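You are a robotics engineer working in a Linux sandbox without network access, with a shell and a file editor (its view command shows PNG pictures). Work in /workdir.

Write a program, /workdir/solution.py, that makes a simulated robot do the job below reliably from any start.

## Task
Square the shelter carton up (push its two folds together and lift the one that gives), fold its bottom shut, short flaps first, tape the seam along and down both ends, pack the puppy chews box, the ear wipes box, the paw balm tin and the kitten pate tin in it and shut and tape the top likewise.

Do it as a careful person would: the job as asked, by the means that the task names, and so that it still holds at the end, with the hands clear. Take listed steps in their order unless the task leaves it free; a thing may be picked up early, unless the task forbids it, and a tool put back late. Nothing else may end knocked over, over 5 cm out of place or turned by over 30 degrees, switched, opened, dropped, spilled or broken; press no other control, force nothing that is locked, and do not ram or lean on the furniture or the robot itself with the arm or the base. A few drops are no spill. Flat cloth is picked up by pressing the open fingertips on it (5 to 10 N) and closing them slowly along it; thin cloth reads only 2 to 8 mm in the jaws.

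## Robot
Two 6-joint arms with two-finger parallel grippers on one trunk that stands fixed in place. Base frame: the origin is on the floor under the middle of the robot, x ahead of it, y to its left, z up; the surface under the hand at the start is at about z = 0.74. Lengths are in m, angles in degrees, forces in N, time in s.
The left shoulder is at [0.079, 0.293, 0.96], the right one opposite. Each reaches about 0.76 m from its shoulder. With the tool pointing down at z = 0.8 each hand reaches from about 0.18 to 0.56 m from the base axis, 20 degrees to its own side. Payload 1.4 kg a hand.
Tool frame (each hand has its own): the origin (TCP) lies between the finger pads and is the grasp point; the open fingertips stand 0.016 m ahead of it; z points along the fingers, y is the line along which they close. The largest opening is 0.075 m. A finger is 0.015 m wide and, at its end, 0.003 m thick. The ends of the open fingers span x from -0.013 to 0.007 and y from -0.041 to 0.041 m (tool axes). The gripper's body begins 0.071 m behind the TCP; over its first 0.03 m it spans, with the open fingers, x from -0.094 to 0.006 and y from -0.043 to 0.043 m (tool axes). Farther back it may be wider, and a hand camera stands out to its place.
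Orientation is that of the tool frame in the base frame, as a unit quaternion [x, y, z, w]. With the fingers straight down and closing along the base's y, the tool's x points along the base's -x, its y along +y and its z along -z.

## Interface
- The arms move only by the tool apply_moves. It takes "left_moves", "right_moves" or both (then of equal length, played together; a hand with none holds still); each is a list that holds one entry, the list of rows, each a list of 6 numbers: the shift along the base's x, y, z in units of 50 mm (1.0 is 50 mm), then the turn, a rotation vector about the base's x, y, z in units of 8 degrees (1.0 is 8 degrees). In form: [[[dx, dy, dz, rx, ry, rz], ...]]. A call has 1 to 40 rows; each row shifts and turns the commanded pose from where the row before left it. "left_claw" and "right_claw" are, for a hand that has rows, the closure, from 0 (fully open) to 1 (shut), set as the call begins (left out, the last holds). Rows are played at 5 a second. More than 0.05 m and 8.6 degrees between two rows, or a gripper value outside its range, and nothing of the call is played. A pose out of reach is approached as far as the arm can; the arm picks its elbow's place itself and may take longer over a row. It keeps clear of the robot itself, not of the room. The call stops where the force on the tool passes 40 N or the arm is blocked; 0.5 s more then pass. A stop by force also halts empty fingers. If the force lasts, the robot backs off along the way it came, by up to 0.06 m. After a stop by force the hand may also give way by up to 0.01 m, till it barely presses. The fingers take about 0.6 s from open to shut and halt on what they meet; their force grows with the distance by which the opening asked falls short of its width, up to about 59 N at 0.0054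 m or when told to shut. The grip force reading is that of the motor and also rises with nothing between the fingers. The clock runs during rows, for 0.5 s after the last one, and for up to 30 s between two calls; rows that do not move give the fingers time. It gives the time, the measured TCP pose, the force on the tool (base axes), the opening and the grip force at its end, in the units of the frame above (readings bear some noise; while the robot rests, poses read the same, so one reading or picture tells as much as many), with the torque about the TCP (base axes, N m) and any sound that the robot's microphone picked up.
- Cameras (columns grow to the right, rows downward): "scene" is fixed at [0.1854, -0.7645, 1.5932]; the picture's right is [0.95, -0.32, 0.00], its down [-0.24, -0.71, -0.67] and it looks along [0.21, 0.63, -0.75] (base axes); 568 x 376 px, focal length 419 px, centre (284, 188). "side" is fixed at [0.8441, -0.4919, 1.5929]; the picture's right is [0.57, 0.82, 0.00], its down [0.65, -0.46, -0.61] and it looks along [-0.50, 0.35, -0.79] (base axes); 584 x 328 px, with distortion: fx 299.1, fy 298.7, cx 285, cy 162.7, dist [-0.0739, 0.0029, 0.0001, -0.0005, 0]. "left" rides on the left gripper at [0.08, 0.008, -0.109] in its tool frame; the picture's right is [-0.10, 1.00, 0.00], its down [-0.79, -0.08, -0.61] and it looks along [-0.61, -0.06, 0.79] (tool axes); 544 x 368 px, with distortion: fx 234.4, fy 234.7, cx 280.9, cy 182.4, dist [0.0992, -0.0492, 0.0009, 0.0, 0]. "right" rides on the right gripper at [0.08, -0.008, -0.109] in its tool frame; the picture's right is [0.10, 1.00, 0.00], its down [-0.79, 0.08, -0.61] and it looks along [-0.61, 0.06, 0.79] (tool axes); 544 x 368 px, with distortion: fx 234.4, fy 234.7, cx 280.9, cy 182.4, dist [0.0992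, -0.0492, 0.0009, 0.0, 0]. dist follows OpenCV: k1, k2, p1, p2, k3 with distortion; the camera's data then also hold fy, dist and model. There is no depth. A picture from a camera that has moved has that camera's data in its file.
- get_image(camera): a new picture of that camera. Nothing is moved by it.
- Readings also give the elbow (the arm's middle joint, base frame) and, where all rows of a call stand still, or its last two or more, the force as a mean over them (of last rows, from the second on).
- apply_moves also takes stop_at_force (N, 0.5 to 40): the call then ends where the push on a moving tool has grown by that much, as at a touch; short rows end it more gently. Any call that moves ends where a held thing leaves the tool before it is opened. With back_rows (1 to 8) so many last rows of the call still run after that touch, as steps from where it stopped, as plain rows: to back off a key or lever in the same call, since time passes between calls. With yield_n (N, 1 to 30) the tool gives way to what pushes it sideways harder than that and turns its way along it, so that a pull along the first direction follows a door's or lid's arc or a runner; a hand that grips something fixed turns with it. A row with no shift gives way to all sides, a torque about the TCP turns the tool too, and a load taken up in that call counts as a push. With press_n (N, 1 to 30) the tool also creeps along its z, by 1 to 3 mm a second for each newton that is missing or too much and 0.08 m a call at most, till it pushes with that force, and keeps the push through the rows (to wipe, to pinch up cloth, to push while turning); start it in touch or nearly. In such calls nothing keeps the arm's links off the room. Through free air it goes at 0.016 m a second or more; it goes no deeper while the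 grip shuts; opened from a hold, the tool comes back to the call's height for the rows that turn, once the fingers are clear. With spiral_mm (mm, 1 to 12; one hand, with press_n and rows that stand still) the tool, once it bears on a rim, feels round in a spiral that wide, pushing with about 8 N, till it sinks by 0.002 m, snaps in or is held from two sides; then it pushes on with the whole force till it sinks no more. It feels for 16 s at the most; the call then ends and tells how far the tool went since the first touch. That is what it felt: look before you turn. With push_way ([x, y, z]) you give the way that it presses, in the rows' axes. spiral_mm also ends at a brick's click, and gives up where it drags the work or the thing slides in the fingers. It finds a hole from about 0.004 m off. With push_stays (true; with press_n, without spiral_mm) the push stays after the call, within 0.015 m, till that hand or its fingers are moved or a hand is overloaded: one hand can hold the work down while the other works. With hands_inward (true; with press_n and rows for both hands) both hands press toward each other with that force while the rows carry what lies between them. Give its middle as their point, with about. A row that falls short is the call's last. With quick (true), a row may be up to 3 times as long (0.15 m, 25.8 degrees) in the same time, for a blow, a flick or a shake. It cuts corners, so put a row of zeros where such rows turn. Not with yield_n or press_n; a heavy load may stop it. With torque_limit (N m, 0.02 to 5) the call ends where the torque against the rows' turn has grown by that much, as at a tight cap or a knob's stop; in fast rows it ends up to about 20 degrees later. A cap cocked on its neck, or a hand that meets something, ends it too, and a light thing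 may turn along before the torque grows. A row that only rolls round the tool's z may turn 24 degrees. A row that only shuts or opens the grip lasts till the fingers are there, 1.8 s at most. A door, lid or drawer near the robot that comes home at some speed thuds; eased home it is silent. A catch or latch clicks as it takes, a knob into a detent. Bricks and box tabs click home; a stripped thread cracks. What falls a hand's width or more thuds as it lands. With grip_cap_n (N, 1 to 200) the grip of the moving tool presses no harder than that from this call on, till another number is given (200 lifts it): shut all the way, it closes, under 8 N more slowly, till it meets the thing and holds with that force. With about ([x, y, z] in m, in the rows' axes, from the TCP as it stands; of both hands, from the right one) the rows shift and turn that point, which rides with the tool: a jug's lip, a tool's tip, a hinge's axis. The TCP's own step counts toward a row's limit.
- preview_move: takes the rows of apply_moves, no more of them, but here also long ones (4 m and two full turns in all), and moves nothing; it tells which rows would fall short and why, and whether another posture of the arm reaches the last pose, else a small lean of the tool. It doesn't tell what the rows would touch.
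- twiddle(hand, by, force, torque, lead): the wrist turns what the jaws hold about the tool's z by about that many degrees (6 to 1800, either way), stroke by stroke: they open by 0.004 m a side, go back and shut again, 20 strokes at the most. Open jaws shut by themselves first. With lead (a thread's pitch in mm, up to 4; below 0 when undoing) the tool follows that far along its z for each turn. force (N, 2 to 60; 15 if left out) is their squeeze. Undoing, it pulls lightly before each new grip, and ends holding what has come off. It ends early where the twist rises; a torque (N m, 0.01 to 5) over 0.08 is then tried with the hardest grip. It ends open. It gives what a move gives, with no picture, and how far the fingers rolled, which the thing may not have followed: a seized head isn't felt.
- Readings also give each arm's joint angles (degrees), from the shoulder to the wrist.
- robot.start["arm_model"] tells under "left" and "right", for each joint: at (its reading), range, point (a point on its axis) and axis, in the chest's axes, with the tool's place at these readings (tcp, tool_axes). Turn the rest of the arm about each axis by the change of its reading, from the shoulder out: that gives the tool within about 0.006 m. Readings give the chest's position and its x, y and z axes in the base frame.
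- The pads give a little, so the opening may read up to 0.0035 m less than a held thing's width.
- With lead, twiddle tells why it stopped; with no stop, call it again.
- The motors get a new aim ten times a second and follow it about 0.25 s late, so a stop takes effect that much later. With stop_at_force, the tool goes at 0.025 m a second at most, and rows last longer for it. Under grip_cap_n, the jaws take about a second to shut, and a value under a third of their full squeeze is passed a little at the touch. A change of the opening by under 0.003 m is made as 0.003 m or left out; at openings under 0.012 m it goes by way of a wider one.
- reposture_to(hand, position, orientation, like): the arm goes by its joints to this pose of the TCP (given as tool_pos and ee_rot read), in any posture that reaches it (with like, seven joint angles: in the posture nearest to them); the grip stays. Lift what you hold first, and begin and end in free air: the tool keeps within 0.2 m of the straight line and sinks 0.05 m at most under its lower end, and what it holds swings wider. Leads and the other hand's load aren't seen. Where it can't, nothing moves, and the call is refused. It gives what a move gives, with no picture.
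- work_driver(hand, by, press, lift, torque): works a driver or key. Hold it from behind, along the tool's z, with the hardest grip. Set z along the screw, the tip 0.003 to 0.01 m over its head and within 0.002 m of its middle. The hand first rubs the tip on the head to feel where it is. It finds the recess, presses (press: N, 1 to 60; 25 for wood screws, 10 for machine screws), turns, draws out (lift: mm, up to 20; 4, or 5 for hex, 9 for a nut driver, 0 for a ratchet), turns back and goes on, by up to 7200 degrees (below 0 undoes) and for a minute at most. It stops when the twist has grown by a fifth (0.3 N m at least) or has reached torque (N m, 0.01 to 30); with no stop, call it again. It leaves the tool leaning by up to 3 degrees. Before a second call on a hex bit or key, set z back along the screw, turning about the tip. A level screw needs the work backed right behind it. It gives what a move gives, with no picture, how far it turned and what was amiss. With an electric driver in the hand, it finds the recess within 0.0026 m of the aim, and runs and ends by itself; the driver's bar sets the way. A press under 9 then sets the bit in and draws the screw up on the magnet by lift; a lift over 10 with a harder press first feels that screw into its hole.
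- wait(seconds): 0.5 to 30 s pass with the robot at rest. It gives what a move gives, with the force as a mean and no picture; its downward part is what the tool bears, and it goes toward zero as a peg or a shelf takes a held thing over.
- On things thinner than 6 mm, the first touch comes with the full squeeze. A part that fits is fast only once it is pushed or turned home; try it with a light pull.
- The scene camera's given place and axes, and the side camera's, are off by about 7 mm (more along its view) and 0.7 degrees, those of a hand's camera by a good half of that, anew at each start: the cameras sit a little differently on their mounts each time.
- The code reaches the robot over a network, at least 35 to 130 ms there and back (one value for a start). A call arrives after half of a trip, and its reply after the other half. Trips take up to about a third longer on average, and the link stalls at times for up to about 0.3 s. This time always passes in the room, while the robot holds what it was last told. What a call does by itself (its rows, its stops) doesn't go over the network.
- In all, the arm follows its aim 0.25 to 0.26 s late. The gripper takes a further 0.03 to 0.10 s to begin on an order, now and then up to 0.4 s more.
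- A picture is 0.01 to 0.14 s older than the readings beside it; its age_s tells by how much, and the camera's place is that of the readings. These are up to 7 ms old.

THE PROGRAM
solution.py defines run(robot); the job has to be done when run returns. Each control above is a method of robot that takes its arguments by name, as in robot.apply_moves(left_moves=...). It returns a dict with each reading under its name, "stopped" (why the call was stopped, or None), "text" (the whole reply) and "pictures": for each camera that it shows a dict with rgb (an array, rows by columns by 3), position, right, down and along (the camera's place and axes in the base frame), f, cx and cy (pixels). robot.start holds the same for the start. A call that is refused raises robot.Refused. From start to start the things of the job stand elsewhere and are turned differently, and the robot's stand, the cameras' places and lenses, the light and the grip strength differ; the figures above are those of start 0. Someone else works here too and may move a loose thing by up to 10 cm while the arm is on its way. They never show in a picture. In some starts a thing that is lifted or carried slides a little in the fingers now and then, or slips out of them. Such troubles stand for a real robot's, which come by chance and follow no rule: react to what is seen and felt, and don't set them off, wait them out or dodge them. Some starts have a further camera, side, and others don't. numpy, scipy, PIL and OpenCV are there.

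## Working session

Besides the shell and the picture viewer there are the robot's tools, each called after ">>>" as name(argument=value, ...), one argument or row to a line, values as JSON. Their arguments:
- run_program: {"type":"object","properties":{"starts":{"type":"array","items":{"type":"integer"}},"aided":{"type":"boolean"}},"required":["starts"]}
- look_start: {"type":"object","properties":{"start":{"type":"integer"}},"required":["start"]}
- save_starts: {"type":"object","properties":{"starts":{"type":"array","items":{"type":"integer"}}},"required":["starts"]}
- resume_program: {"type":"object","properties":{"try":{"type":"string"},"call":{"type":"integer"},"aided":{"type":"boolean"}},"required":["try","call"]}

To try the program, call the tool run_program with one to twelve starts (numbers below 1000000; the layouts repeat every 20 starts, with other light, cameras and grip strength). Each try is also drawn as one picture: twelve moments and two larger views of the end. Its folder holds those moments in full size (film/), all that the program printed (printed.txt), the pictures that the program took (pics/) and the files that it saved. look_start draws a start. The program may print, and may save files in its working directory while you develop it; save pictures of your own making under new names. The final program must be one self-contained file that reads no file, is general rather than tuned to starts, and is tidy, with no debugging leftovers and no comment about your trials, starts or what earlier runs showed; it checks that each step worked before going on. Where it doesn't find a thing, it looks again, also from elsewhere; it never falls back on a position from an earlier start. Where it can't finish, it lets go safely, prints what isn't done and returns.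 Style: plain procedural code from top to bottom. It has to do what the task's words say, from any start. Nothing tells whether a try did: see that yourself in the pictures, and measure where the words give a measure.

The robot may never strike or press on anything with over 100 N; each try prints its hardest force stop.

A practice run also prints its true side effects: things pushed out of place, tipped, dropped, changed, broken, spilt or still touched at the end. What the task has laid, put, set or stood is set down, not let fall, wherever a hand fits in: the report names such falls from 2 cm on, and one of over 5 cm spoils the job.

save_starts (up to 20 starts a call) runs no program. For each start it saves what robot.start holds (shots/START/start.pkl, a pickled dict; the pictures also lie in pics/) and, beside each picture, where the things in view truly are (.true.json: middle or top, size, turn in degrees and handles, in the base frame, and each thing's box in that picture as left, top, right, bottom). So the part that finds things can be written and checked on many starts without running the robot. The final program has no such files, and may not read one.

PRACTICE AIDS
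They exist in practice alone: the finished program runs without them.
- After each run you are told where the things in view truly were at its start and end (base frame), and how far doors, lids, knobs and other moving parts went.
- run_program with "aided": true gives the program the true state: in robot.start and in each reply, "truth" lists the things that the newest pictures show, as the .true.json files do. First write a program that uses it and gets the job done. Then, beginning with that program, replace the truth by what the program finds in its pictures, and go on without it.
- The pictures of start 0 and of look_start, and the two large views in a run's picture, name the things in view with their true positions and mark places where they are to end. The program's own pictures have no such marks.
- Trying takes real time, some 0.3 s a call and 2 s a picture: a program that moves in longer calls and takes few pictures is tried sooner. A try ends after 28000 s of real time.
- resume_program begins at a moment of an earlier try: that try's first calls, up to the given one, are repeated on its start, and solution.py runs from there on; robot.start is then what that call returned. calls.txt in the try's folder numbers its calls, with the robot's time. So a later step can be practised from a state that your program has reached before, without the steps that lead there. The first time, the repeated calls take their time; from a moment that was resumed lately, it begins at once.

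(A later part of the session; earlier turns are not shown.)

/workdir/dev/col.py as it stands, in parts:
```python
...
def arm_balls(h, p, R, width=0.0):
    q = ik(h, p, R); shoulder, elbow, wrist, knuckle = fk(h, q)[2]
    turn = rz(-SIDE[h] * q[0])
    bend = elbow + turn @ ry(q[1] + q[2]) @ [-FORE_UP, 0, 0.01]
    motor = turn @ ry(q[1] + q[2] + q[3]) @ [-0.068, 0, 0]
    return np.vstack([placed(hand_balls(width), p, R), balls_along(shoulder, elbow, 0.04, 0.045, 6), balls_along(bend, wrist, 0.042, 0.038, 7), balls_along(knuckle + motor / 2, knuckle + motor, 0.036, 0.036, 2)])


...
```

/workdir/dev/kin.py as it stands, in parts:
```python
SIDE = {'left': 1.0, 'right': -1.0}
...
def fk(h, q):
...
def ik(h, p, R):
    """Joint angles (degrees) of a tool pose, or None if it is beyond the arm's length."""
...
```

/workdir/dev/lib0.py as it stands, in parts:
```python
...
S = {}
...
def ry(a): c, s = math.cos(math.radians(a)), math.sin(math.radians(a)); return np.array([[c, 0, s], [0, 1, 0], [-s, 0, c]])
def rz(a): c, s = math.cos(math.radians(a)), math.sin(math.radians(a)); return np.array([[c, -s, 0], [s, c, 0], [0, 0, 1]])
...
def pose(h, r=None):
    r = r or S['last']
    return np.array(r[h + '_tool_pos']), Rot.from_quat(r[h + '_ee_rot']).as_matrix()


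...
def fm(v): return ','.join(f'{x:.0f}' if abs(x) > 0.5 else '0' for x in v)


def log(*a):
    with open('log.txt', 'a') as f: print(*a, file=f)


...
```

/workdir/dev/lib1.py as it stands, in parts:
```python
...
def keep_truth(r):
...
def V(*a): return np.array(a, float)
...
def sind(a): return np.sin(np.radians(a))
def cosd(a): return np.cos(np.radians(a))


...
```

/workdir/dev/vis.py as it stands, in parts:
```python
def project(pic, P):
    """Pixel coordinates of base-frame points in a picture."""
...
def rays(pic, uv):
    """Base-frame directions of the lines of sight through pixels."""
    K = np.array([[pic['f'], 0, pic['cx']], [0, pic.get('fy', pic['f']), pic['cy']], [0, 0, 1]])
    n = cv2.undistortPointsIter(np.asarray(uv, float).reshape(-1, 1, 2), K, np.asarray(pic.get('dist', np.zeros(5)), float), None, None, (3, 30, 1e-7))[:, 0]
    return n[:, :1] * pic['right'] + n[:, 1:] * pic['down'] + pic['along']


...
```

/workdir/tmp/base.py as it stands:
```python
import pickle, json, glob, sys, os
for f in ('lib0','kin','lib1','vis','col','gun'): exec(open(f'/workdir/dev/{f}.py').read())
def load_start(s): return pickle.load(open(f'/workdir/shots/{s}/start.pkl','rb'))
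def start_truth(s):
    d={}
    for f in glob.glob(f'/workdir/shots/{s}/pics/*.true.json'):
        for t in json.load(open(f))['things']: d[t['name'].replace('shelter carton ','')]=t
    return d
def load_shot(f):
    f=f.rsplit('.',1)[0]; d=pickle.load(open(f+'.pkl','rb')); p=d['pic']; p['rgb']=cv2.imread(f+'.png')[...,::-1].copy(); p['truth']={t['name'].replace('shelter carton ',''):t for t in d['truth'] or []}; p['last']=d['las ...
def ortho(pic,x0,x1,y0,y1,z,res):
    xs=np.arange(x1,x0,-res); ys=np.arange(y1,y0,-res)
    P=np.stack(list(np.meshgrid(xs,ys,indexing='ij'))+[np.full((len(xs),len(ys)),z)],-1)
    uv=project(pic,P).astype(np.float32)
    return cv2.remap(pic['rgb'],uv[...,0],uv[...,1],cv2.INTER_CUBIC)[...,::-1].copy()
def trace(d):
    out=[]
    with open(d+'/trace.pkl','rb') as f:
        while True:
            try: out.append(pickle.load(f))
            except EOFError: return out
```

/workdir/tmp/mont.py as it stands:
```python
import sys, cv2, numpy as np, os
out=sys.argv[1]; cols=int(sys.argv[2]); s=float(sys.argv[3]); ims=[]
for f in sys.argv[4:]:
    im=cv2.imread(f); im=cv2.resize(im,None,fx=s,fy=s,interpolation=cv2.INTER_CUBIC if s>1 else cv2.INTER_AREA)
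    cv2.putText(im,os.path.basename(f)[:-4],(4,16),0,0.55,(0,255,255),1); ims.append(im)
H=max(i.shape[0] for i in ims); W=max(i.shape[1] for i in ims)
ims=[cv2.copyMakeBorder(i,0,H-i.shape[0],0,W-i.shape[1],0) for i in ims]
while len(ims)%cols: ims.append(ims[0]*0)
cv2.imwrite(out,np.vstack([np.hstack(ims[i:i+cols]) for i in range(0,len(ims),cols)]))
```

>>> run_program(
  starts=[6,3,11],
  aided=true,
)

```text
start 6: the program ran to its end; ended at 114 s after 80 calls; force stops 0; side effects: none; picture: runs/050_start6/film.png
truly, at the start (base frame, m): shelter carton middle [0.301, -0.112, 0.742], turned -93.0 degrees; puppy chews box middle [0.237, 0.051, 0.757], turned 89.0 degrees; shelter carton inside top [0.257, -0.11, 0.818], turned -93.0 degrees; ear wipes box middle [0.4, 0.222, 0.753], turned -54.0 degrees; paw balm tin middle [0.203, 0.237, 0.755], turned -23.0 degrees; kitten pate tin middle [0.334, 0.127, 0.757], turned 6.0 degrees; shelter carton left wall middle [0.303, -0.077, 0.748], turned to 2.0 degrees (shut 90.0, open 0.0); shelter carton left top flap middle [0.388, -0.081, 0.748], turned to 0.0 degrees (shut 90.0, open 0.0); shelter carton left bottom flap middle [0.218, -0.073, 0.748], turned to 0.0 degrees (shut 90.0, open 0.0); shelter carton front top flap middle [0.39, -0.116, 0.742], turned to 0.0 degrees (shut 90.0, open 0.0); shelter carton front bottom flap middle [0.213, -0.108, 0.742], turned to 0.0 degrees (shut 90.0, open 0.0); shelter carton back wall middle [0.294, -0.261, 0.751], turned to 178.0 degrees (shut 90.0, open 0.0); shelter carton back top flap middle [0.383, -0.266, 0.751], turned to 0.0 degrees (shut 90.0, open 0.0); shelter carton back bottom flap middle [0.205, -0.257, 0.751], turned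 to 0.0 degrees (shut 90.0, open 0.0); treat tube middle [0.355, 0.356, 0.781], turned -86.0 degrees; treat tube middle [0.246, 0.366, 0.781], turned -89.0 degrees
truly, at the end (base frame, m): shelter carton middle [0.301, -0.112, 0.742], turned -93.0 degrees; puppy chews box middle [0.237, 0.051, 0.757], turned 89.0 degrees; shelter carton inside top [0.257, -0.11, 0.818], turned -93.0 degrees; ear wipes box middle [0.4, 0.222, 0.753], turned -54.0 degrees; paw balm tin middle [0.203, 0.237, 0.755], turned -23.0 degrees; kitten pate tin middle [0.334, 0.127, 0.757], turned 6.0 degrees; red tape gun middle [0.32, -0.439, 0.769], turned 6.0 degrees; treat tube middle [0.355, 0.356, 0.781], turned -86.0 degrees; keeper cap middle [0.275, 0.505, 0.749], turned -99.0 degrees; treat tube middle [0.246, 0.366, 0.781], turned -89.0 degrees; spinner base middle [0.416, 0.604, 0.756], turned -92.0 degrees; treat tube middle [0.464, 0.332, 0.781], turned -100.0 degrees; leaflet middle [0.596, -0.421, 0.873], turned -92.0 degrees; shelter carton right wall middle [0.293, -0.297, 0.744], turned to 2.0 degrees (shut 90.0, open 0.0); shelter carton back wall middle [0.294, -0.261, 0.751], turned to 178.0 degrees (shut 90.0, open 0.0); shelter carton right bottom flap middle [0.208, -0.293, 0.744], turned to -0.0 degrees (shut 90.0, open 0.0)
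truly, parts that move: shelter carton left wall turns from 90 (shut) to 0 (open) degrees: 2 at the start, 2 to 2 on the way, 2 at the end; shelter carton left top flap turns from 90 (shut) to 0 (open) degrees: 0 at the start, 0 to 0 on the way, 0 at the end; shelter carton left bottom flap turns from 90 (shut) to 0 (open) degrees: 0 at the start, 0 to 0 on the way, 0 at the end; shelter carton front top flap turns from 90 (shut) to 0 (open) degrees: 0 at the start, 0 to 0 on the way, 0 at the end; shelter carton front bottom flap turns from 90 (shut) to 0 (open) degrees: 0 at the start, 0 to 0 on the way, 0 at the end; shelter carton back wall turns from 90 (shut) to 0 (open) degrees: 178 at the start, 178 to 178 on the way, 178 at the end; shelter carton back top flap turns from 90 (shut) to 0 (open) degrees: 0 at the start, 0 to 0 on the way, 0 at the end; shelter carton back bottom flap turns from 90 (shut) to 0 (open) degrees: 0 at the start, 0 to 0 on the way, 0 at the end

start 3: the program ran to its end; ended at 117 s after 78 calls; force stops 0; side effects: none; picture: runs/050_start3/film.png
truly, at the start (base frame, m): shelter carton middle [0.4, -0.167, 0.742], turned -94.0 degrees; puppy chews box middle [0.404, 0.138, 0.757], turned -15.0 degrees; shelter carton inside top [0.356, -0.164, 0.818], turned -94.0 degrees; ear wipes box middle [0.523, -0.012, 0.753], turned -94.0 degrees; paw balm tin middle [0.52, 0.178, 0.755], turned -80.0 degrees; kitten pate tin middle [0.309, 0.133, 0.757], turned 27.0 degrees; shelter carton left bottom flap middle [0.318, -0.126, 0.748], turned to 0.0 degrees (shut 90.0, open 0.0); shelter carton left wall middle [0.402, -0.132, 0.748], turned to 2.0 degrees (shut 90.0, open 0.0); shelter carton front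 bottom flap middle [0.312, -0.161, 0.742], turned to 0.0 degrees (shut 90.0, open 0.0); shelter carton left top flap middle [0.487, -0.137, 0.748], turned to 0.0 degrees (shut 90.0, open 0.0); shelter carton front top flap middle [0.489, -0.173, 0.742], turned to 0.0 degrees (shut 90.0, open 0.0); shelter carton back bottom flap middle [0.302, -0.311, 0.751], turned to 0.0 degrees (shut 90.0, open 0.0); shelter carton back wall middle [0.391, -0.316, 0.751], turned to 178.0 degrees (shut 90.0, open 0.0); treat tube middle [0.336, 0.308, 0.781], turned -91.0 degrees; keeper cap middle [0.368, 0.447, 0.749], turned -101.0 degrees; shelter carton back top flap middle [0.479, -0.322, 0.751], turned to 0.0 degrees (shut 90.0, open 0.0)
truly, at the end (base frame, m): shelter carton middle [0.4, -0.167, 0.742], turned -94.0 degrees; puppy chews box middle [0.404, 0.138, 0.757], turned -15.0 degrees; shelter carton inside top [0.356, -0.164, 0.818], turned -94.0 degrees; ear wipes box middle [0.523, -0.012, 0.753], turned -94.0 degrees; paw balm tin middle [0.52, 0.178, 0.755], turned -80.0 degrees; kitten pate tin middle [0.309, 0.133, 0.757], turned 27.0 degrees; red tape gun middle [0.398, -0.57, 0.769], turned 1.0 degrees; keeper cap middle [0.368, 0.447, 0.749], turned -101.0 degrees; treat tube middle [0.336, 0.308, 0.781], turned -91.0 degrees; shelter carton back bottom flap middle [0.302, -0.311, 0.751], turned to 0.0 degrees (shut 90.0, open 0.0); shelter carton back wall middle [0.391, -0.316, 0.751], turned to 178.0 degrees (shut 90.0, open 0.0); spinner base middle [0.511, 0.543, 0.756], turned -94.0 degrees; treat tube middle [0.445, 0.296, 0.781], turned -88.0 degrees; shelter carton back top flap middle [0.479, -0.322, 0.751], turned to 0.0 degrees (shut 90.0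, open 0.0); leaflet middle [0.669, -0.486, 0.873], turned -94.0 degrees; treat tube middle [0.554, 0.269, 0.781], turned -102.0 degrees
truly, parts that move: shelter carton left bottom flap turns from 90 (shut) to 0 (open) degrees: 0 at the start, 0 to 0 on the way, 0 at the end; shelter carton left wall turns from 90 (shut) to 0 (open) degrees: 2 at the start, 2 to 2 on the way, 2 at the end; shelter carton front bottom flap turns from 90 (shut) to 0 (open) degrees: 0 at the start, 0 to 0 on the way, 0 at the end; shelter carton left top flap turns from 90 (shut) to 0 (open) degrees: 0 at the start, 0 to 0 on the way, 0 at the end; shelter carton front top flap turns from 90 (shut) to 0 (open) degrees: 0 at the start, 0 to 0 on the way, 0 at the end; shelter carton back bottom flap turns from 90 (shut) to 0 (open) degrees: 0 at the start, 0 to 0 on the way, 0 at the end; shelter carton back wall turns from 90 (shut) to 0 (open) degrees: 178 at the start, 178 to 178 on the way, 178 at the end; shelter carton back top flap turns from 90 (shut) to 0 (open) degrees: 0 at the start, 0 to 0 on the way, 0 at the end

start 11: the program ran to its end; ended at 124 s after 78 calls; force stops 0; side effects: none; picture: runs/050_start11/film.png
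truly, at the start (base frame, m): shelter carton middle [0.423, -0.143, 0.742], turned -91.0 degrees; puppy chews box middle [0.387, 0.04, 0.757], turned -53.0 degrees; shelter carton inside top [0.379, -0.142, 0.818], turned -91.0 degrees; ear wipes box middle [0.555, 0.145, 0.753], turned 108.0 degrees; paw balm tin middle [0.421, 0.171, 0.755], turned 9.0 degrees; kitten pate tin middle [0.517, 0.038, 0.757], turned -133.0 degrees; shelter carton back bottom flap middle [0.331, -0.291, 0.751], turned to 0.0 degrees (shut 90.0, open 0.0); shelter carton front bottom flap middle [0.334, -0.141, 0.742], turned to 0.0 degrees (shut 90.0, open 0.0); shelter carton back wall middle [0.42, -0.293, 0.751], turned to 178.0 degrees (shut 90.0, open 0.0); shelter carton right bottom flap middle [0.334, -0.326, 0.744], turned to -0.0 degrees (shut 90.0, open 0.0); shelter carton left bottom flap middle [0.339, -0.106, 0.748], turned to 0.0 degrees (shut 90.0, open 0.0); shelter carton right wall middle [0.419, -0.328, 0.744], turned to 2.0 degrees (shut 90.0, open 0.0); shelter carton left wall middle [0.424, -0.108, 0.748], turned to 2.0 degrees (shut 90.0, open 0.0); shelter carton back top flap middle [0.509, -0.295, 0.751], turned to 0.0 degrees (shut 90.0, open 0.0); shelter carton front top flap middle [0.512, -0.145, 0.742], turned to 0.0 degrees (shut 90.0, open 0.0); shelter carton left top flap middle [0.509, -0.109, 0.748], turned to 0.0 degrees (shut 90.0, open 0.0)
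truly, at the end (base frame, m): shelter carton middle [0.423, -0.143, 0.742], turned -91.0 degrees; puppy chews box middle [0.387, 0.04, 0.757], turned -53.0 degrees; shelter carton inside top [0.379, -0.142, 0.818], turned -91.0 degrees; ear wipes box middle [0.555, 0.145, 0.753], turned 108.0 degrees; paw balm tin middle [0.421, 0.171, 0.755], turned 9.0 degrees; kitten pate tin middle [0.517, 0.038, 0.757], turned -133.0 degrees; treat tube middle [0.376, 0.361, 0.781], turned -89.0 degrees; keeper cap middle [0.403, 0.5, 0.749], turned -99.0 degrees; red tape gun middle [0.448, -0.489, 0.769], turned 11.0 degrees; shelter carton right bottom flap middle [0.334, -0.326, 0.744], turned to -0.0 degrees (shut 90.0, open 0.0); treat tube middle [0.485, 0.353, 0.781], turned -86.0 degrees; shelter carton back bottom flap middle [0.331, -0.291, 0.751], turned to 0.0 degrees (shut 90.0, open 0.0); shelter carton right wall middle [0.419, -0.328, 0.744], turned to 2.0 degrees (shut 90.0, open 0.0); shelter carton back wall middle [0.42, -0.293, 0.751], turned to 178.0 degrees (shut 90.0, open 0.0); spinner base middle [0.543, 0.601, 0.756], turned -92.0 degrees; shelter carton back top flap middle [0.509, -0.295, 0.751], turned to 0.0 degrees (shut 90.0, open 0.0)
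truly, parts that move: shelter carton back bottom flap turns from 90 (shut) to 0 (open) degrees: 0 at the start, 0 to 0 on the way, 0 at the end; shelter carton front bottom flap turns from 90 (shut) to 0 (open) degrees: 0 at the start, 0 to 0 on the way, 0 at the end; shelter carton back wall turns from 90 (shut) to 0 (open) degrees: 178 at the start, 178 to 178 on the way, 178 at the end; shelter carton right bottom flap turns from 90 (shut) to 0 (open) degrees: -0 at the start, -0 to -0 on the way, -0 at the end; shelter carton left bottom flap turns from 90 (shut) to 0 (open) degrees: 0 at the start, 0 to 0 on the way, 0 at the end; shelter carton right wall turns from 90 (shut) to 0 (open) degrees: 2 at the start, 2 to 2 on the way, 2 at the end; shelter carton left wall turns from 90 (shut) to 0 (open) degrees: 2 at the start, 2 to 2 on the way, 2 at the end; shelter carton back top flap turns from 90 (shut) to 0 (open) degrees: 0 at the start, 0 to 0 on the way, 0 at the end
```

```bash
cd /workdir && ls -d runs/05*; d=$(ls -d runs/05*start6); grep -c . $d/log.txt; grep -h '!!\|stopped' runs/05*/log.txt | cut -c1-200 | head; python3 tmp/mont.py tmp/a.png 6 0.55 $(ls $d/s*.png | awk 'NR%2==1' | head -18)
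```

```text
runs/050_start11
runs/050_start3
runs/050_start6
82
    !! right hand out of reach, approached as far as the arm can: row 12 (row 12: the arm would meet the robot's body; short by 0.01 m and 4.0 degrees)
    !! right hand out of reach, approached as far as the arm can: row 1 (row 1: the arm would meet the robot's body; short by 0.005 m and 4.0 degrees)
```

View /workdir/tmp/a.png

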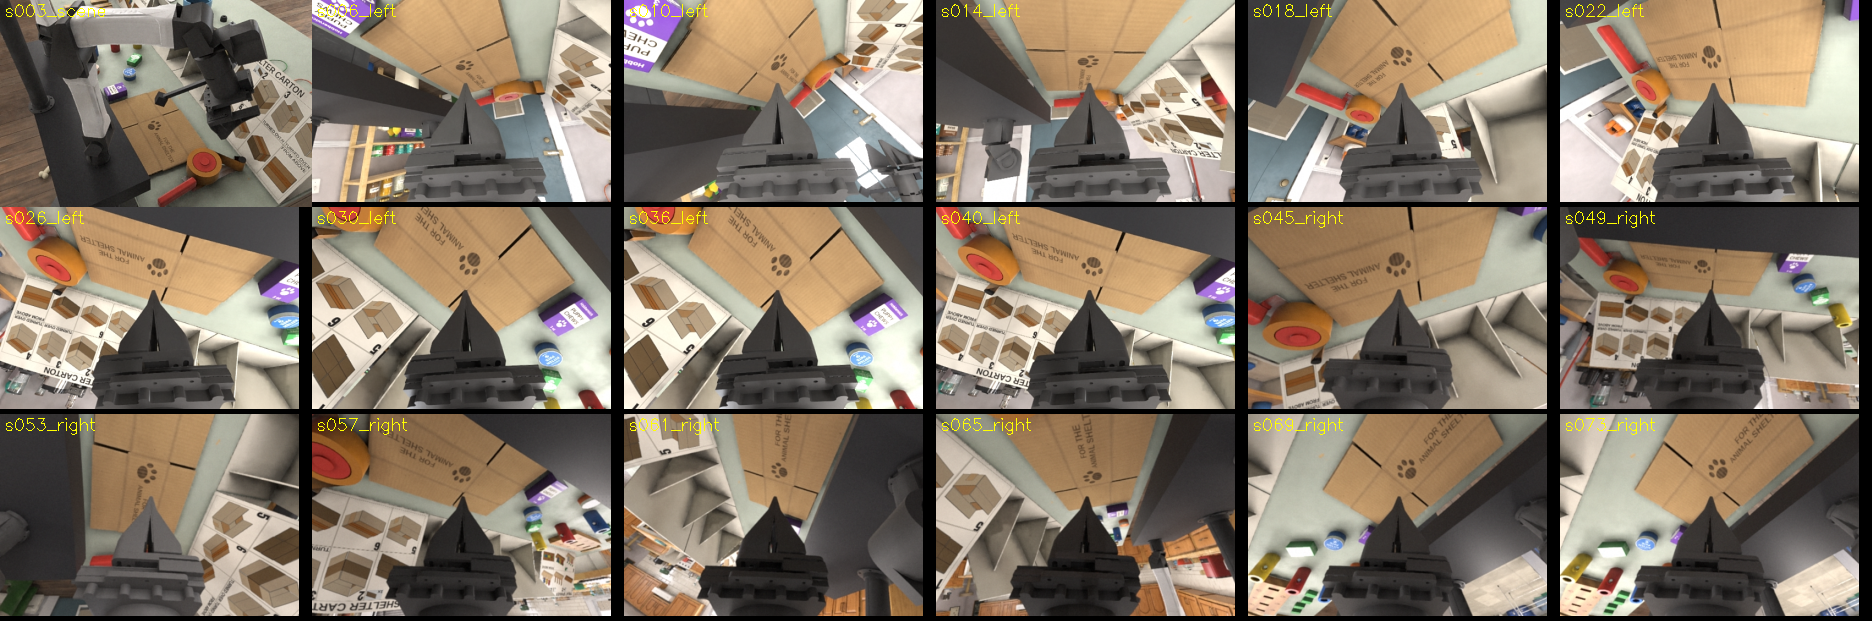

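```bash
cd /workdir && cat > tmp/t.py <<'P'
exec(open('/workdir/tmp/base.py').read())
fs=['runs/050_start6/s003_scene.png','runs/050_start6/s057_right.png','runs/050_start3/s018_left.png','runs/042_start13/s001_scene.png','runs/048_start13/s025_side.png']
out=[]
for f in fs:
    a=load_shot(f); L=np.log(cv2.GaussianBlur(a['rgb'].astype(np.float32),(0,0),0.7)+6)
    w=L[...,0]-L[...,2]; g=L[...,1]-(L[...,0]+L[...,2])/2
    col=[a['rgb'][...,::-1],cv2.applyColorMap(np.clip((w+0.2)/1.4*255,0,255).astype(np.uint8),cv2.COLORMAP_TURBO),cv2.applyColorMap(np.clip((g+0.1)/0.3*255,0,255).astype(np.uint8),cv2.COLORMAP_TURBO)]
    out.append(np.vstack([cv2.resize(c[:328,:544],None,fx=.68,fy=.68,interpolation=cv2.INTER_AREA) for c in col]))
cv2.imwrite('tmp/a.png',np.hstack(out))
a=load_shot(fs[1]); print({k:v for k,v in a.items() if k not in('rgb','truth','last')}); print(a['last']['right_joint angles'],ik('right',*pose('right',a['last'])))
for h in SIDE:
  for s in (0,3,6):
    st=load_start(s); p,R=pose(h,st); a=st['pictures'][h]; print(h,(a['position']-p)@R,np.array([a['right'],a['down'],a['along']]).dot(R).ravel().round(3),a['f'])
P
python3 tmp/t.py
```

```text
{'position': array([ 0.1291, -0.2975,  1.0088]), 'right': array([-0.4491,  0.8872,  0.1054]), 'down': array([0.5893, 0.2055, 0.7813]), 'along': array([ 0.6715,  0.413 , -0.6151]), 'f': 234.4, 'cx': 280.9, 'cy': 182.4, 'fy': 234.7, 'dist': array([ 0.0992, -0.0492,  0.0009,  0.    ,  0.    ]), 'model': 'radial', 'age_s': 0.03}
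[12.7, -24.6, 0.0, 136.1, 56.2, 80.9, -6.8] [ 12.5391 -24.5706 136.0273  56.2107  80.7833  -6.9279]
left [ 0.0815  0.0077 -0.1085] [-0.096  0.995  0.001 -0.787 -0.075 -0.612 -0.609 -0.06   0.791] 234.4
left [ 0.0815  0.0078 -0.1086] [-0.098  0.995 -0.001 -0.788 -0.078 -0.61  -0.608 -0.059  0.792] 234.4
left [ 0.0815  0.0079 -0.1086] [-0.097  0.995  0.001 -0.787 -0.076 -0.612 -0.609 -0.06   0.791] 234.4
right [ 0.0812 -0.0071 -0.1092] [ 0.098  0.995  0.001 -0.786  0.078 -0.613 -0.61   0.059  0.79 ] 234.4
right [ 0.0813 -0.0072 -0.1089] [ 0.098  0.995  0.    -0.787  0.077 -0.612 -0.609  0.06   0.791] 234.4
right [ 0.0812 -0.0073 -0.1091] [ 0.097  0.995 -0.001 -0.788  0.076 -0.611 -0.608  0.06   0.791] 234.4
```

View /workdir/tmp/a.png

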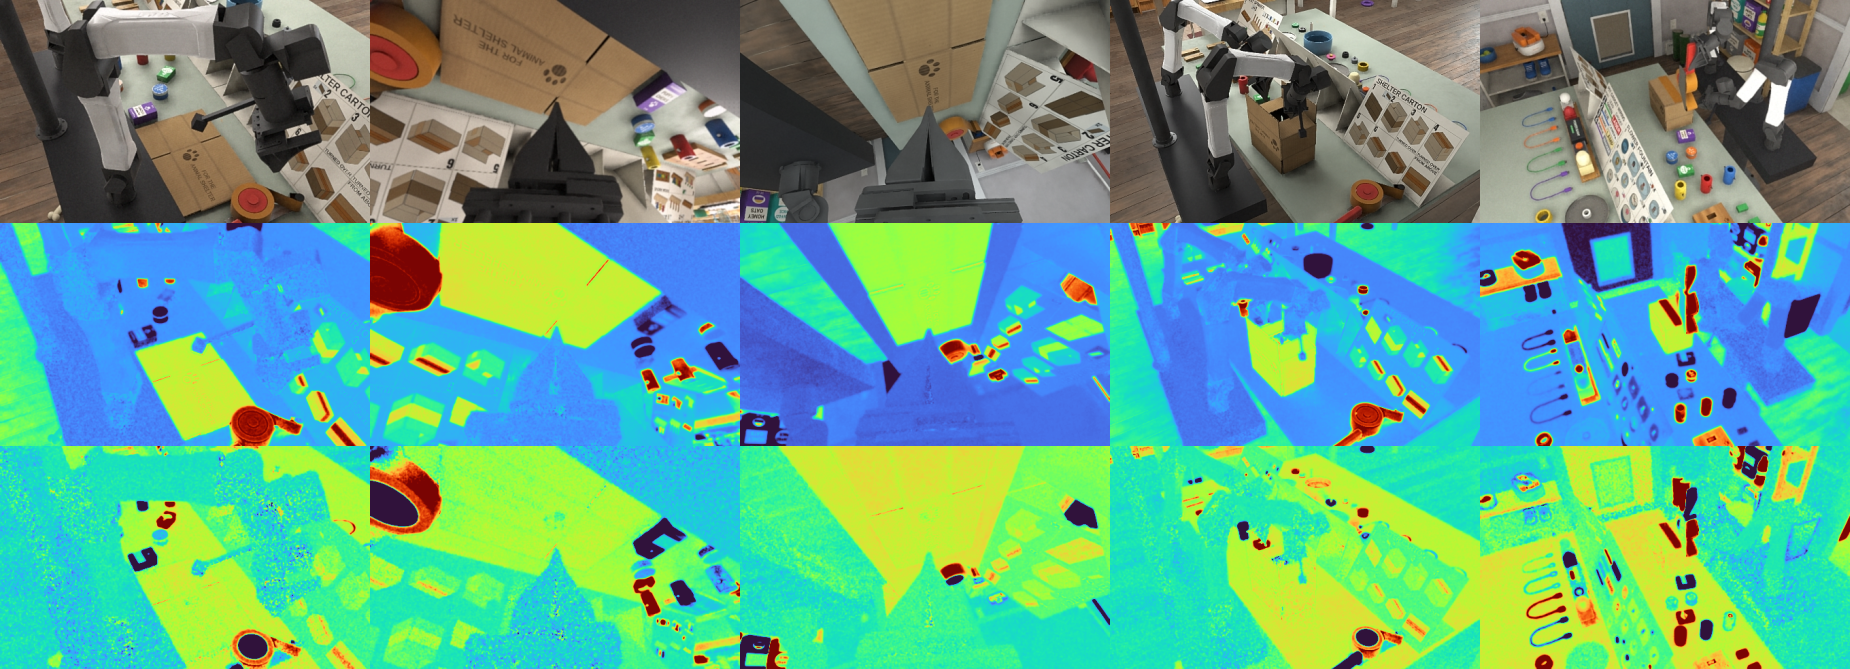

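```bash
cd /workdir && cat > dev/fit.py <<'E'

TABLE = 0.74
HALF_L, HALF_W, HALF_H, FLAP, CARD = 0.11, 0.075, 0.0505, 0.076, 0.0035
WALLS = ('front', 'back', 'left', 'right')


def panels(shear=90.0, bottom=(0, 0, 0, 0), top=(0, 0, 0, 0)):
    """Middles, axes and half sizes of the walls and flaps; x along the seam, y toward the top, z toward the back wall."""
    e, n = V(cosd(shear), 0, sind(shear)), V(sind(shear), 0, -cosd(shear))
    X, Y = V(1, 0, 0), V(0, 1, 0)
    walls = [(-HALF_W * e, X, -Z, HALF_L, HALF_H, 0.0), (HALF_W * e, X, Z, HALF_L, HALF_H, 0.0),
             (-HALF_L * X, e, -n, HALF_W, HALF_H - CARD, 0.004), (HALF_L * X, e, n, HALF_W, HALF_H - CARD, 0.004)]
    out = []
    for i, (c, t, n, length, height, inset) in enumerate(walls):
        out.append((c + CARD / 2 * n, (t, Y, n), (length, height, CARD / 2)))
        for up, a in ((-Y, bottom[i]), (Y, top[i])):
            along, normal = cosd(a) * up - sind(a) * n, cosd(a) * n + sind(a) * up
            out.append((c + height * up + FLAP / 2 * along + CARD / 2 * normal, (t, along, normal), (length - inset, FLAP / 2, CARD / 2)))
    return [np.array(e) for e in zip(*out)]


def rim_marks():
    """Points on the rims of the twelve panels: panel, place in units of its half sizes, the axis that the rim runs along."""
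    marks = []
    for panel in range(12):
        for axis, count in ((0, 24 if panel < 6 else 16), (1, 9)):
            for s in np.linspace(-0.9, 0.9, count):
                marks += [(panel, *((s, side) if axis == 0 else (side, s)), face, axis) for side in (-1, 1) for face in (-1, 1)]
    return np.array(marks)


MARKS = rim_marks()


def mark_points(shape, marks):
    i = marks[:, 0].astype(int)
    return shape[0][i] + np.einsum('nk,nkj->nj', marks[:, 1:4] * shape[2][i], shape[1][i])


def posed(shape, c, R):
    return [shape[0] @ R.T + c, shape[1] @ R.T, shape[2]]


def hit_boxes(origin, dirs, boxes):
    """How far along each ray each box is met (inf where it is not)."""
    o = np.einsum('bkj,bj->bk', boxes[1], origin - boxes[0])
    d = np.einsum('bkj,nj->nbk', boxes[1], dirs) + 1e-12
    t0, t1 = (-boxes[2] - o) / d, (boxes[2] - o) / d
    near, far = np.minimum(t0, t1).max(2), np.maximum(t0, t1).min(2)
    return np.where((near < far) & (near > 0), near, np.inf)


TRUNK = [np.array([(0.045, 0, 0.868), (-0.045, 0, 1.3)]), np.array([np.eye(3)] * 2), np.array([(0.125, 0.46, 0.035), (0.04, 0.04, 0.42)])]


def hidden(pic, P, slack=0.006):
    """Which of the points the robot hides in this picture."""
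    d = P - pic['position']; length = np.linalg.norm(d, axis=1); d = d / length[:, None]
    B = pic['balls']; rel = B[:, :3] - pic['position']
    keep = np.linalg.norm(rel, axis=1) > B[:, 3] + 0.03
    t = d @ rel[keep].T
    near = ((rel[keep] ** 2).sum(1) - t ** 2 < (B[keep, 3] + slack) ** 2) & (t > 0) & (t < length[:, None])
    return near.any(1) | (hit_boxes(pic['position'], d, TRUNK).min(1) < length)


def sample(image, uv):
    uv = np.asarray(uv, np.float32).reshape(len(uv), -1, 2)
    return cv2.remap(image, uv[..., 0], uv[..., 1], cv2.INTER_LINEAR, borderMode=cv2.BORDER_REPLICATE)


def inside(pic, uv, border=2):
    return (uv >= border).all(-1) & (uv < np.array(pic['rgb'].shape[1::-1]) - 1 - border).all(-1)


def prepare(pic, reading):
    L = np.log(cv2.GaussianBlur(pic['rgb'].astype(np.float32), (0, 0), 0.6) + 3)
    pic['warm'] = L[..., 0] - L[..., 2]; pic['green'] = L[..., 1] - (L[..., 0] + L[..., 2]) / 2; pic['light'] = L.mean(2)
    pic['balls'] = np.vstack([arm_balls(h, *pose(h, reading), reading[h + '_gripper_width']) for h in SIDE])
    return pic


def outline(pic, shape):
    """The marks on the carton's outline in this picture, their pixels and outward normals."""
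    P = mark_points(shape, MARKS); uv = project(pic, P)
    ok = inside(pic, uv) & ((P - pic['position']) @ pic['along'] > 0.04)
    marks, P, uv = MARKS[ok], P[ok], uv[ok]
    if not ok.any(): return marks, uv, uv
    i = marks[:, 0].astype(int)
    t = project(pic, P + 0.001 * shape[1][i, marks[:, 4].astype(int)]) - uv
    n = np.c_[t[:, 1], -t[:, 0]] / np.linalg.norm(t, axis=1)[:, None]
    n *= np.sign(((uv - project(pic, P + 0.01 * (shape[0][i] - P))) * n).sum(1))[:, None]
    ok = np.ones(len(P), bool)
    for step in (0.2, 2.0, 4.0):
        ok &= np.isinf(hit_boxes(pic['position'], rays(pic, uv + step * n), shape)).all(1)
    ok[ok] = ~hidden(pic, P[ok])
    return marks[ok], uv[ok], n[ok]


def match_outline(pic, shape, reach):
    """For marks on the outline, the pixel where the carton's colour really ends."""
    marks, uv, n = outline(pic, shape)
    if len(marks) < 5: return marks[:0], uv[:0], n[:0]
    s = np.arange(-reach - 3, reach + 3.1, 0.5)
    w = sample(pic['warm'], uv[:, None] + s[None, :, None] * n[:, None]) - pic['brown']
    inner, outer = w[:, :-12], w[:, 12:]
    level = (inner + outer) / 2
    crosses = (w[:, 6:-6] >= level) & (w[:, 7:-5] < level) & (np.abs(inner) < 0.15) & (outer < -0.3)
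    k = np.where(crosses, np.abs(s[6:-6]), 99).argmin(1); r = np.arange(len(k))
    at = s[k + 6] + 0.5 * (w[r, k + 6] - level[r, k]) / np.maximum(w[r, k + 6] - w[r, k + 7], 1e-6)
    ok = crosses[r, k]
    return marks[ok], (uv + at[:, None] * n)[ok], n[ok]


def shifted(pic, p, R):
    return dict(pic, position=p, right=R[:, 0], down=R[:, 1], along=R[:, 2])


def camera_axes(pic):
    return np.column_stack([pic['right'], pic['down'], pic['along']])


def nudge(p, R, d):
    return p + R @ d[:3], R @ Rot.from_rotvec(np.radians(d[3:6])).as_matrix()
E
sed -i "s/'col','gun')/'col','gun','fit')/" tmp/base.py
cat > tmp/cal.py <<'P'
exec(open('/workdir/tmp/base.py').read())
from scipy.optimize import least_squares
def load_run(d):
    pics=[]; S['tr']={}; S['n']=0; tr={}
    for f in sorted(glob.glob(d+'/s*.png')):
        a=load_shot(f); a['name']=f.split('_')[-1][:-4]; a['file']=f; prepare(a,a['last']); pics.append(a); tr.update(a['truth'])
    keep_truth(dict(truth=list(tr.values()))); c,R=S['box']; yaw=np.degrees(np.arctan2(R[1,0],R[0,0]))
    shape=posed(panels(2.0),V(c[0],c[1],0.74+CARD+HALF_W*sind(2)),rz(yaw))
    for a in pics:
        G=np.array([c+rz(yaw)@V(x,y,0) for x in np.linspace(-.15,.15,16) for y in np.linspace(-.1,.1,11)]); uv=project(a,G); ok=inside(a,uv)&~hidden(a,G)
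        a['brown']=np.median(sample(a['warm'],uv[ok])) if ok.any() else .6
    return pics,shape
def draw(a,shape,m=None,k=1):
    im=cv2.resize(a['rgb'][...,::-1],None,fx=k,fy=k,interpolation=cv2.INTER_CUBIC)
    for p in outline(a,shape)[1]: cv2.circle(im,tuple(((p+.5)*k*16-8).astype(int)),16,(0,255,0),-1,cv2.LINE_AA,4)
    if m is not None:
        for p in m[1]: cv2.circle(im,tuple(((p+.5)*k*16-8).astype(int)),12,(0,0,255),-1,cv2.LINE_AA,4)
    return im
def cam_of(a,dq,mount):
    h=a['name']; p,R=pose(h,a['last']); q=ik(h,p,R); p2,R2,_=fk(h,q+dq)
    return shifted(a,*nudge(p2+R2@R.T@(a['position']-p),R2@R.T@camera_axes(a),mount))
if __name__=='__main__':
  out=[]; res={}
  for d in sorted(glob.glob('runs/050*')):
    pics,shape=load_run(d)
    for h in SIDE:
        ps=[a for a in pics if a['name']==h]; x=np.zeros(12); sig=np.r_[[2.]*6,[.003]*3,[.4]*3]
        for reach in (25,15,10,6):
            ms=[match_outline(cam_of(a,x[:6],x[6:]),shape,reach) for a in ps]; Ps=[mark_points(shape,m[0]) for m in ms]
            f=lambda x: np.concatenate([((project(cam_of(a,x[:6],x[6:]),P)-m[1])*m[2]).sum(1)/(reach/5) for a,m,P in zip(ps,ms,Ps)]+[x/sig*.3]*100)
            x=least_squares(f,x,x_scale=sig,loss='cauchy').x
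        r=f(x)[:-1200]*reach/5
        print(d,h,x[:6].round(2),(x[6:9]*1000).round(1),x[9:].round(2),'med',np.median(np.abs(r)).round(2),'p90',np.percentile(np.abs(r),90).round(2),len(r)); res[d,h]=x
        out+=[draw(cam_of(ps[i],x[:6],x[6:]),shape,ms[i]) for i in (4,)]
  cv2.imwrite('tmp/a.png',np.vstack([np.hstack(out[:3]),np.hstack(out[3:])])); pickle.dump(res,open('tmp/cal.pkl','wb'))
P
time python3 tmp/cal.py
```

```text
runs/050_start11 left [ 0.09 -0.25  1.13 -0.46  1.78 -0.52] [ 1.7  1.  -2. ] [-0.07 -0.12 -0.15] med 0.54 p90 1.46 1701
runs/050_start11 right [-0.81 -0.55  0.88  0.89  1.06 -1.33] [ 3.7 -0.2  9.1] [ 0.06  0.13 -0.13] med 1.41 p90 4.86 1274
runs/050_start3 left [ 0.79  0.02  1.05 -3.81 -0.26  3.14] [  0.2   4.3 -13.8] [-0.32  0.49  0.19] med 0.74 p90 2.13 1583
runs/050_start3 right [-0.41  0.28  0.51 -1.79 -0.87  0.9 ] [ 3.3  2.6 -6.1] [-0.38  0.16  0.02] med 0.68 p90 1.99 1476
runs/050_start6 left [ 0.88 -0.2   1.24 -2.54  2.14  0.67] [ 0.5  4.  -4.8] [-0.04  0.53  0.32] med 0.66 p90 1.81 1294
runs/050_start6 right [ 0.89 -0.04  1.85 -4.31 -0.48 -2.27] [  3.2  12.4 -16.4] [-0.16  0.03 -0.23] med 0.73 p90 2.29 1309
real	0m11.730s
user	0m17.921s
sys	0m0.363s
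```

View /workdir/tmp/a.png

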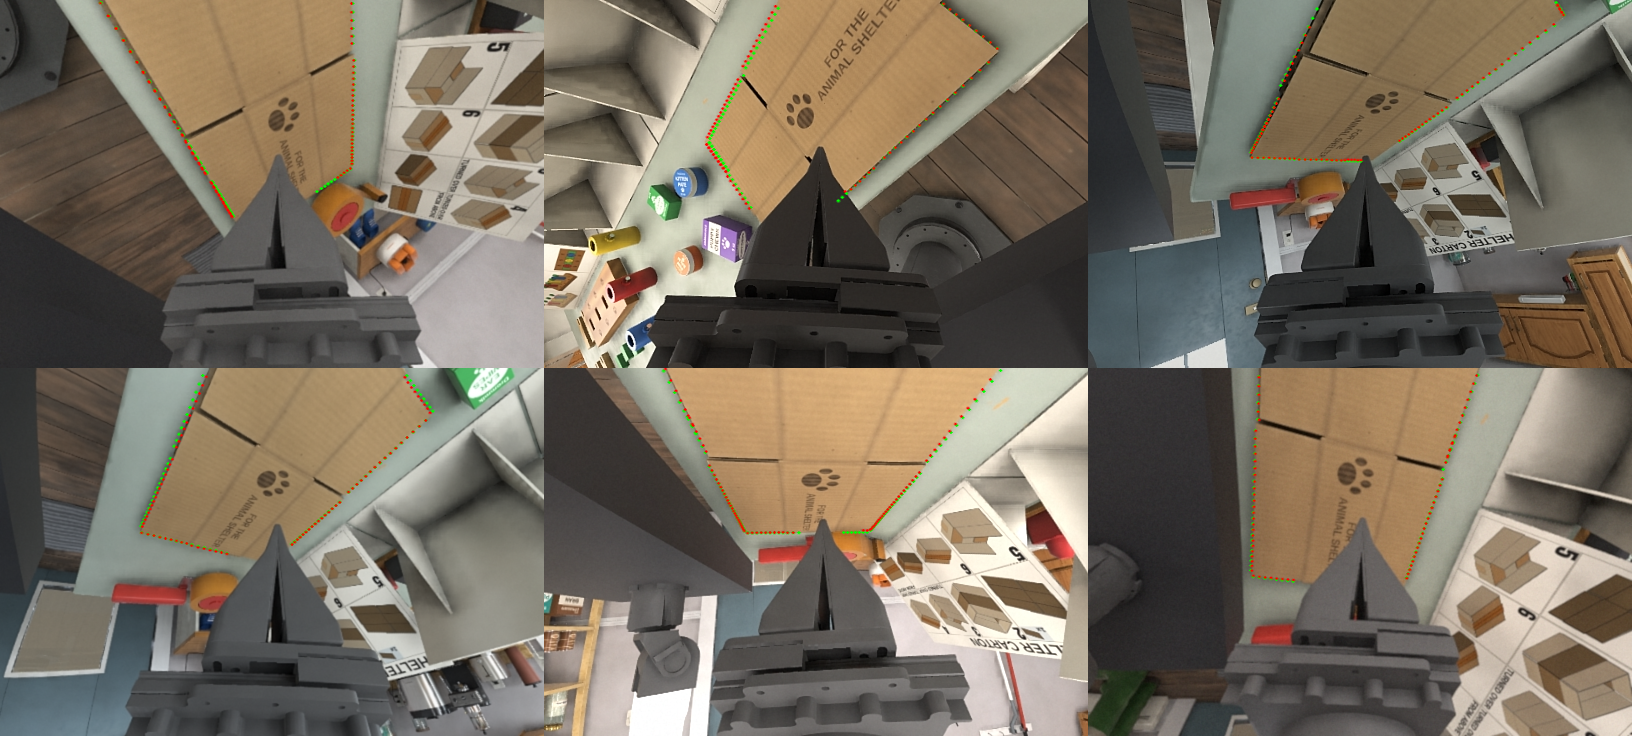

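```bash
cd /workdir && cat > tmp/cal2.py <<'P'
__name__='x'; exec(open('/workdir/tmp/cal.py').read())
res=pickle.load(open('tmp/cal.pkl','rb'))
def grav(h,q):
    def E(q):
        p,R,(s,e,w,k)=fk(h,q)
        return 9.81*(1.5*(s[2]+e[2])/2+1.0*(e[2]+w[2])/2+0.47*(k+rz(-SIDE[h]*q[0])@ry(q[1]+q[2]+q[3])@[-.05,0,0])[2]+0.4*(p+R@[-.044,0,-.166])[2]+0.7*(p+R@[-.04,0,-.1])[2])
    return np.array([-(E(q+np.eye(6)[i]*.01)-E(q))/np.radians(.01) for i in range(6)])
import itertools
for d in sorted(glob.glob('runs/050*')):
    pics,shape=load_run(d); tr=trace(d)
    for h in SIDE:
        ps=[a for a in pics if a['name']==h]; x0=res[d,h]
        qs=[ik(h,*pose(h,a['last'])) for a in ps]; gs=np.array([grav(h,q) for q in qs]); dirs=np.sign(np.diff([V(-35,0,85,70,90,0)]+qs,axis=0))
        ms=[match_outline(cam_of(a,x0[:6],x0[6:]),shape,8) for a in ps]; Ps=[mark_points(shape,m[0]) for m in ms]; c=shape[0].mean(0)
        for name,F in (('none',0*gs),('dir',dirs),('gsign',np.tanh(gs/0.05)),('g',gs/[1,5,5,1,1,1]),('q',(np.array(qs)-np.mean(qs,0))/57)):
            sig=np.r_[[2.]*6,.003,.003,.01,[.4]*3,[1]*6,.5,.5]
            f=lambda x: np.concatenate([((project(cam_of(a,x[:6]+x[12:18]*g,x[6:12]),(P-c)@rz(x[18]).T+c)-m[1])*m[2]).sum(1)+x[19] for a,m,P,g in zip(ps,ms,Ps,F)]+[x/sig*.3]*30)
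            x=least_squares(f,np.r_[x0,np.zeros(8)],x_scale=sig,loss='cauchy').x; r=f(x)[:-600]
            print(d[9:],h,name.ljust(5),np.median(np.abs(r)).round(2),np.percentile(np.abs(r),90).round(2),x[12:].round(2),*((x[:6].round(1),fm(x[6:9]*1000)) if name=='gsign' else ()))
P
time python3 tmp/cal2.py
```

```text
start11 left none  0.53 1.47 [ 0.   -0.    0.    0.   -0.   -0.   -0.07  0.05]
start11 left dir   0.44 1.35 [-0.04 -0.01  0.04 -0.    0.03 -0.05  0.08 -0.06]
start11 left gsign 0.51 1.43 [-0.   -0.12  0.29 -0.11  0.1   0.58 -0.12  0.09] [ 0.1 -0.5  1.2 -0.4  1.8 -0.7] 2,0,-1
start11 left g     0.49 1.55 [ 0.    0.07  0.36  0.67 -0.47  0.17  0.16 -0.06]
start11 left q     0.46 1.53 [ 0.38  0.33  0.21 -0.09  0.35 -0.12  0.06  0.25]
start11 right none  1.29 5.74 [-0.    0.    0.   -0.   -0.    0.   -3.4   3.41]
start11 right dir   0.75 3.55 [-0.04 -0.3   0.07 -0.06  0.33  0.09 -2.22  1.64]
start11 right gsign 0.76 3.3 [-0.   -0.45 -0.01  0.68 -0.72  0.25 -0.14  5.22] [-0.3 -0.5 -0.   2.2  1.  -0.1] 6,-1,0
start11 right g     0.43 1.63 [ 0.   -1.   -1.67  0.38 -1.76  0.18 -0.66  0.4 ]
start11 right q     0.48 1.55 [-0.05  0.1   0.97 -0.21  0.16 -0.02 -0.83  0.37]
start3 left none  0.66 2.05 [ 0.    0.   -0.   -0.   -0.    0.   -0.93 -0.19]
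start3 left dir   0.47 1.6 [-0.09  0.03 -0.02  0.1  -0.08 -0.03 -1.17 -0.34]
start3 left gsign 0.66 1.97 [-0.    0.1   0.16 -0.7  -0.17 -0.31 -0.72 -0.2 ] [ 0.8  0.4  0.6 -3.3 -0.3  2.5] 0,5,-16
start3 left g     0.51 1.54 [ 0.    0.53 -0.11  0.    0.92  0.03 -1.53 -0.06]
start3 left q     0.47 1.58 [ 0.22  0.47 -0.35 -0.3  -0.51  0.05 -1.53 -0.32]
start3 right none  0.62 2.04 [-0.   -0.    0.    0.    0.    0.   -0.33 -0.5 ]
start3 right dir   0.47 1.81 [-0.08  0.07 -0.06 -0.03 -0.1   0.02  0.04 -0.59]
start3 right gsign 0.46 1.46 [-0.    0.24  0.04  0.04  0.27  0.26 -0.42 -0.79] [-0.6  0.2  0.1 -1.5 -0.9  1. ] 2,1,-5
start3 right g     0.34 1.5 [ 0.    0.69  1.22  0.28  1.18  0.08 -0.41 -0.66]
start3 right q     0.39 1.34 [-0.05 -0.68 -1.02 -0.61 -0.23  0.13 -0.07 -1.21]
start6 left none  0.48 1.76 [ 0.   -0.    0.    0.    0.   -0.   -1.29 -0.39]
start6 left dir   0.41 1.82 [-0.04 -0.   -0.05 -0.06 -0.06  0.02 -1.2  -0.42]
start6 left gsign 0.46 1.86 [-0.   -0.02  0.29 -0.55  0.04 -0.38 -1.24 -0.46] [ 1.  -0.1  1.2 -2.4  2.1 -0.4] -1,6,-5
start6 left g     0.43 1.41 [ 0.    0.46  0.03  0.61  0.41 -0.01 -0.99  0.12]
start6 left q     0.43 1.45 [-0.01  0.95  0.51  0.24 -0.11 -0.03 -0.96  0.07]
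start6 right none  0.66 2.1 [-0.    0.   -0.    0.   -0.    0.    0.54  0.19]
start6 right dir   0.49 2.01 [ 0.05  0.06 -0.13 -0.04  0.05  0.03  0.36  0.05]
start6 right gsign 0.65 2.21 [-0.    0.16  0.51 -0.03  0.02 -0.71  0.52  0.3 ] [ 0.8 -0.7  2.2 -5.  -0.5 -2.9] 3,13,-20
start6 right g     0.37 1.21 [-0.    1.54  1.68  1.12  2.53  0.1   1.06 -0.59]
start6 right q     0.41 1.69 [ 0.02 -0.93 -1.76 -1.4  -0.22  0.13  0.53 -0.28]
real	0m33.891s
user	1m4.405s
sys	0m0.159s
```

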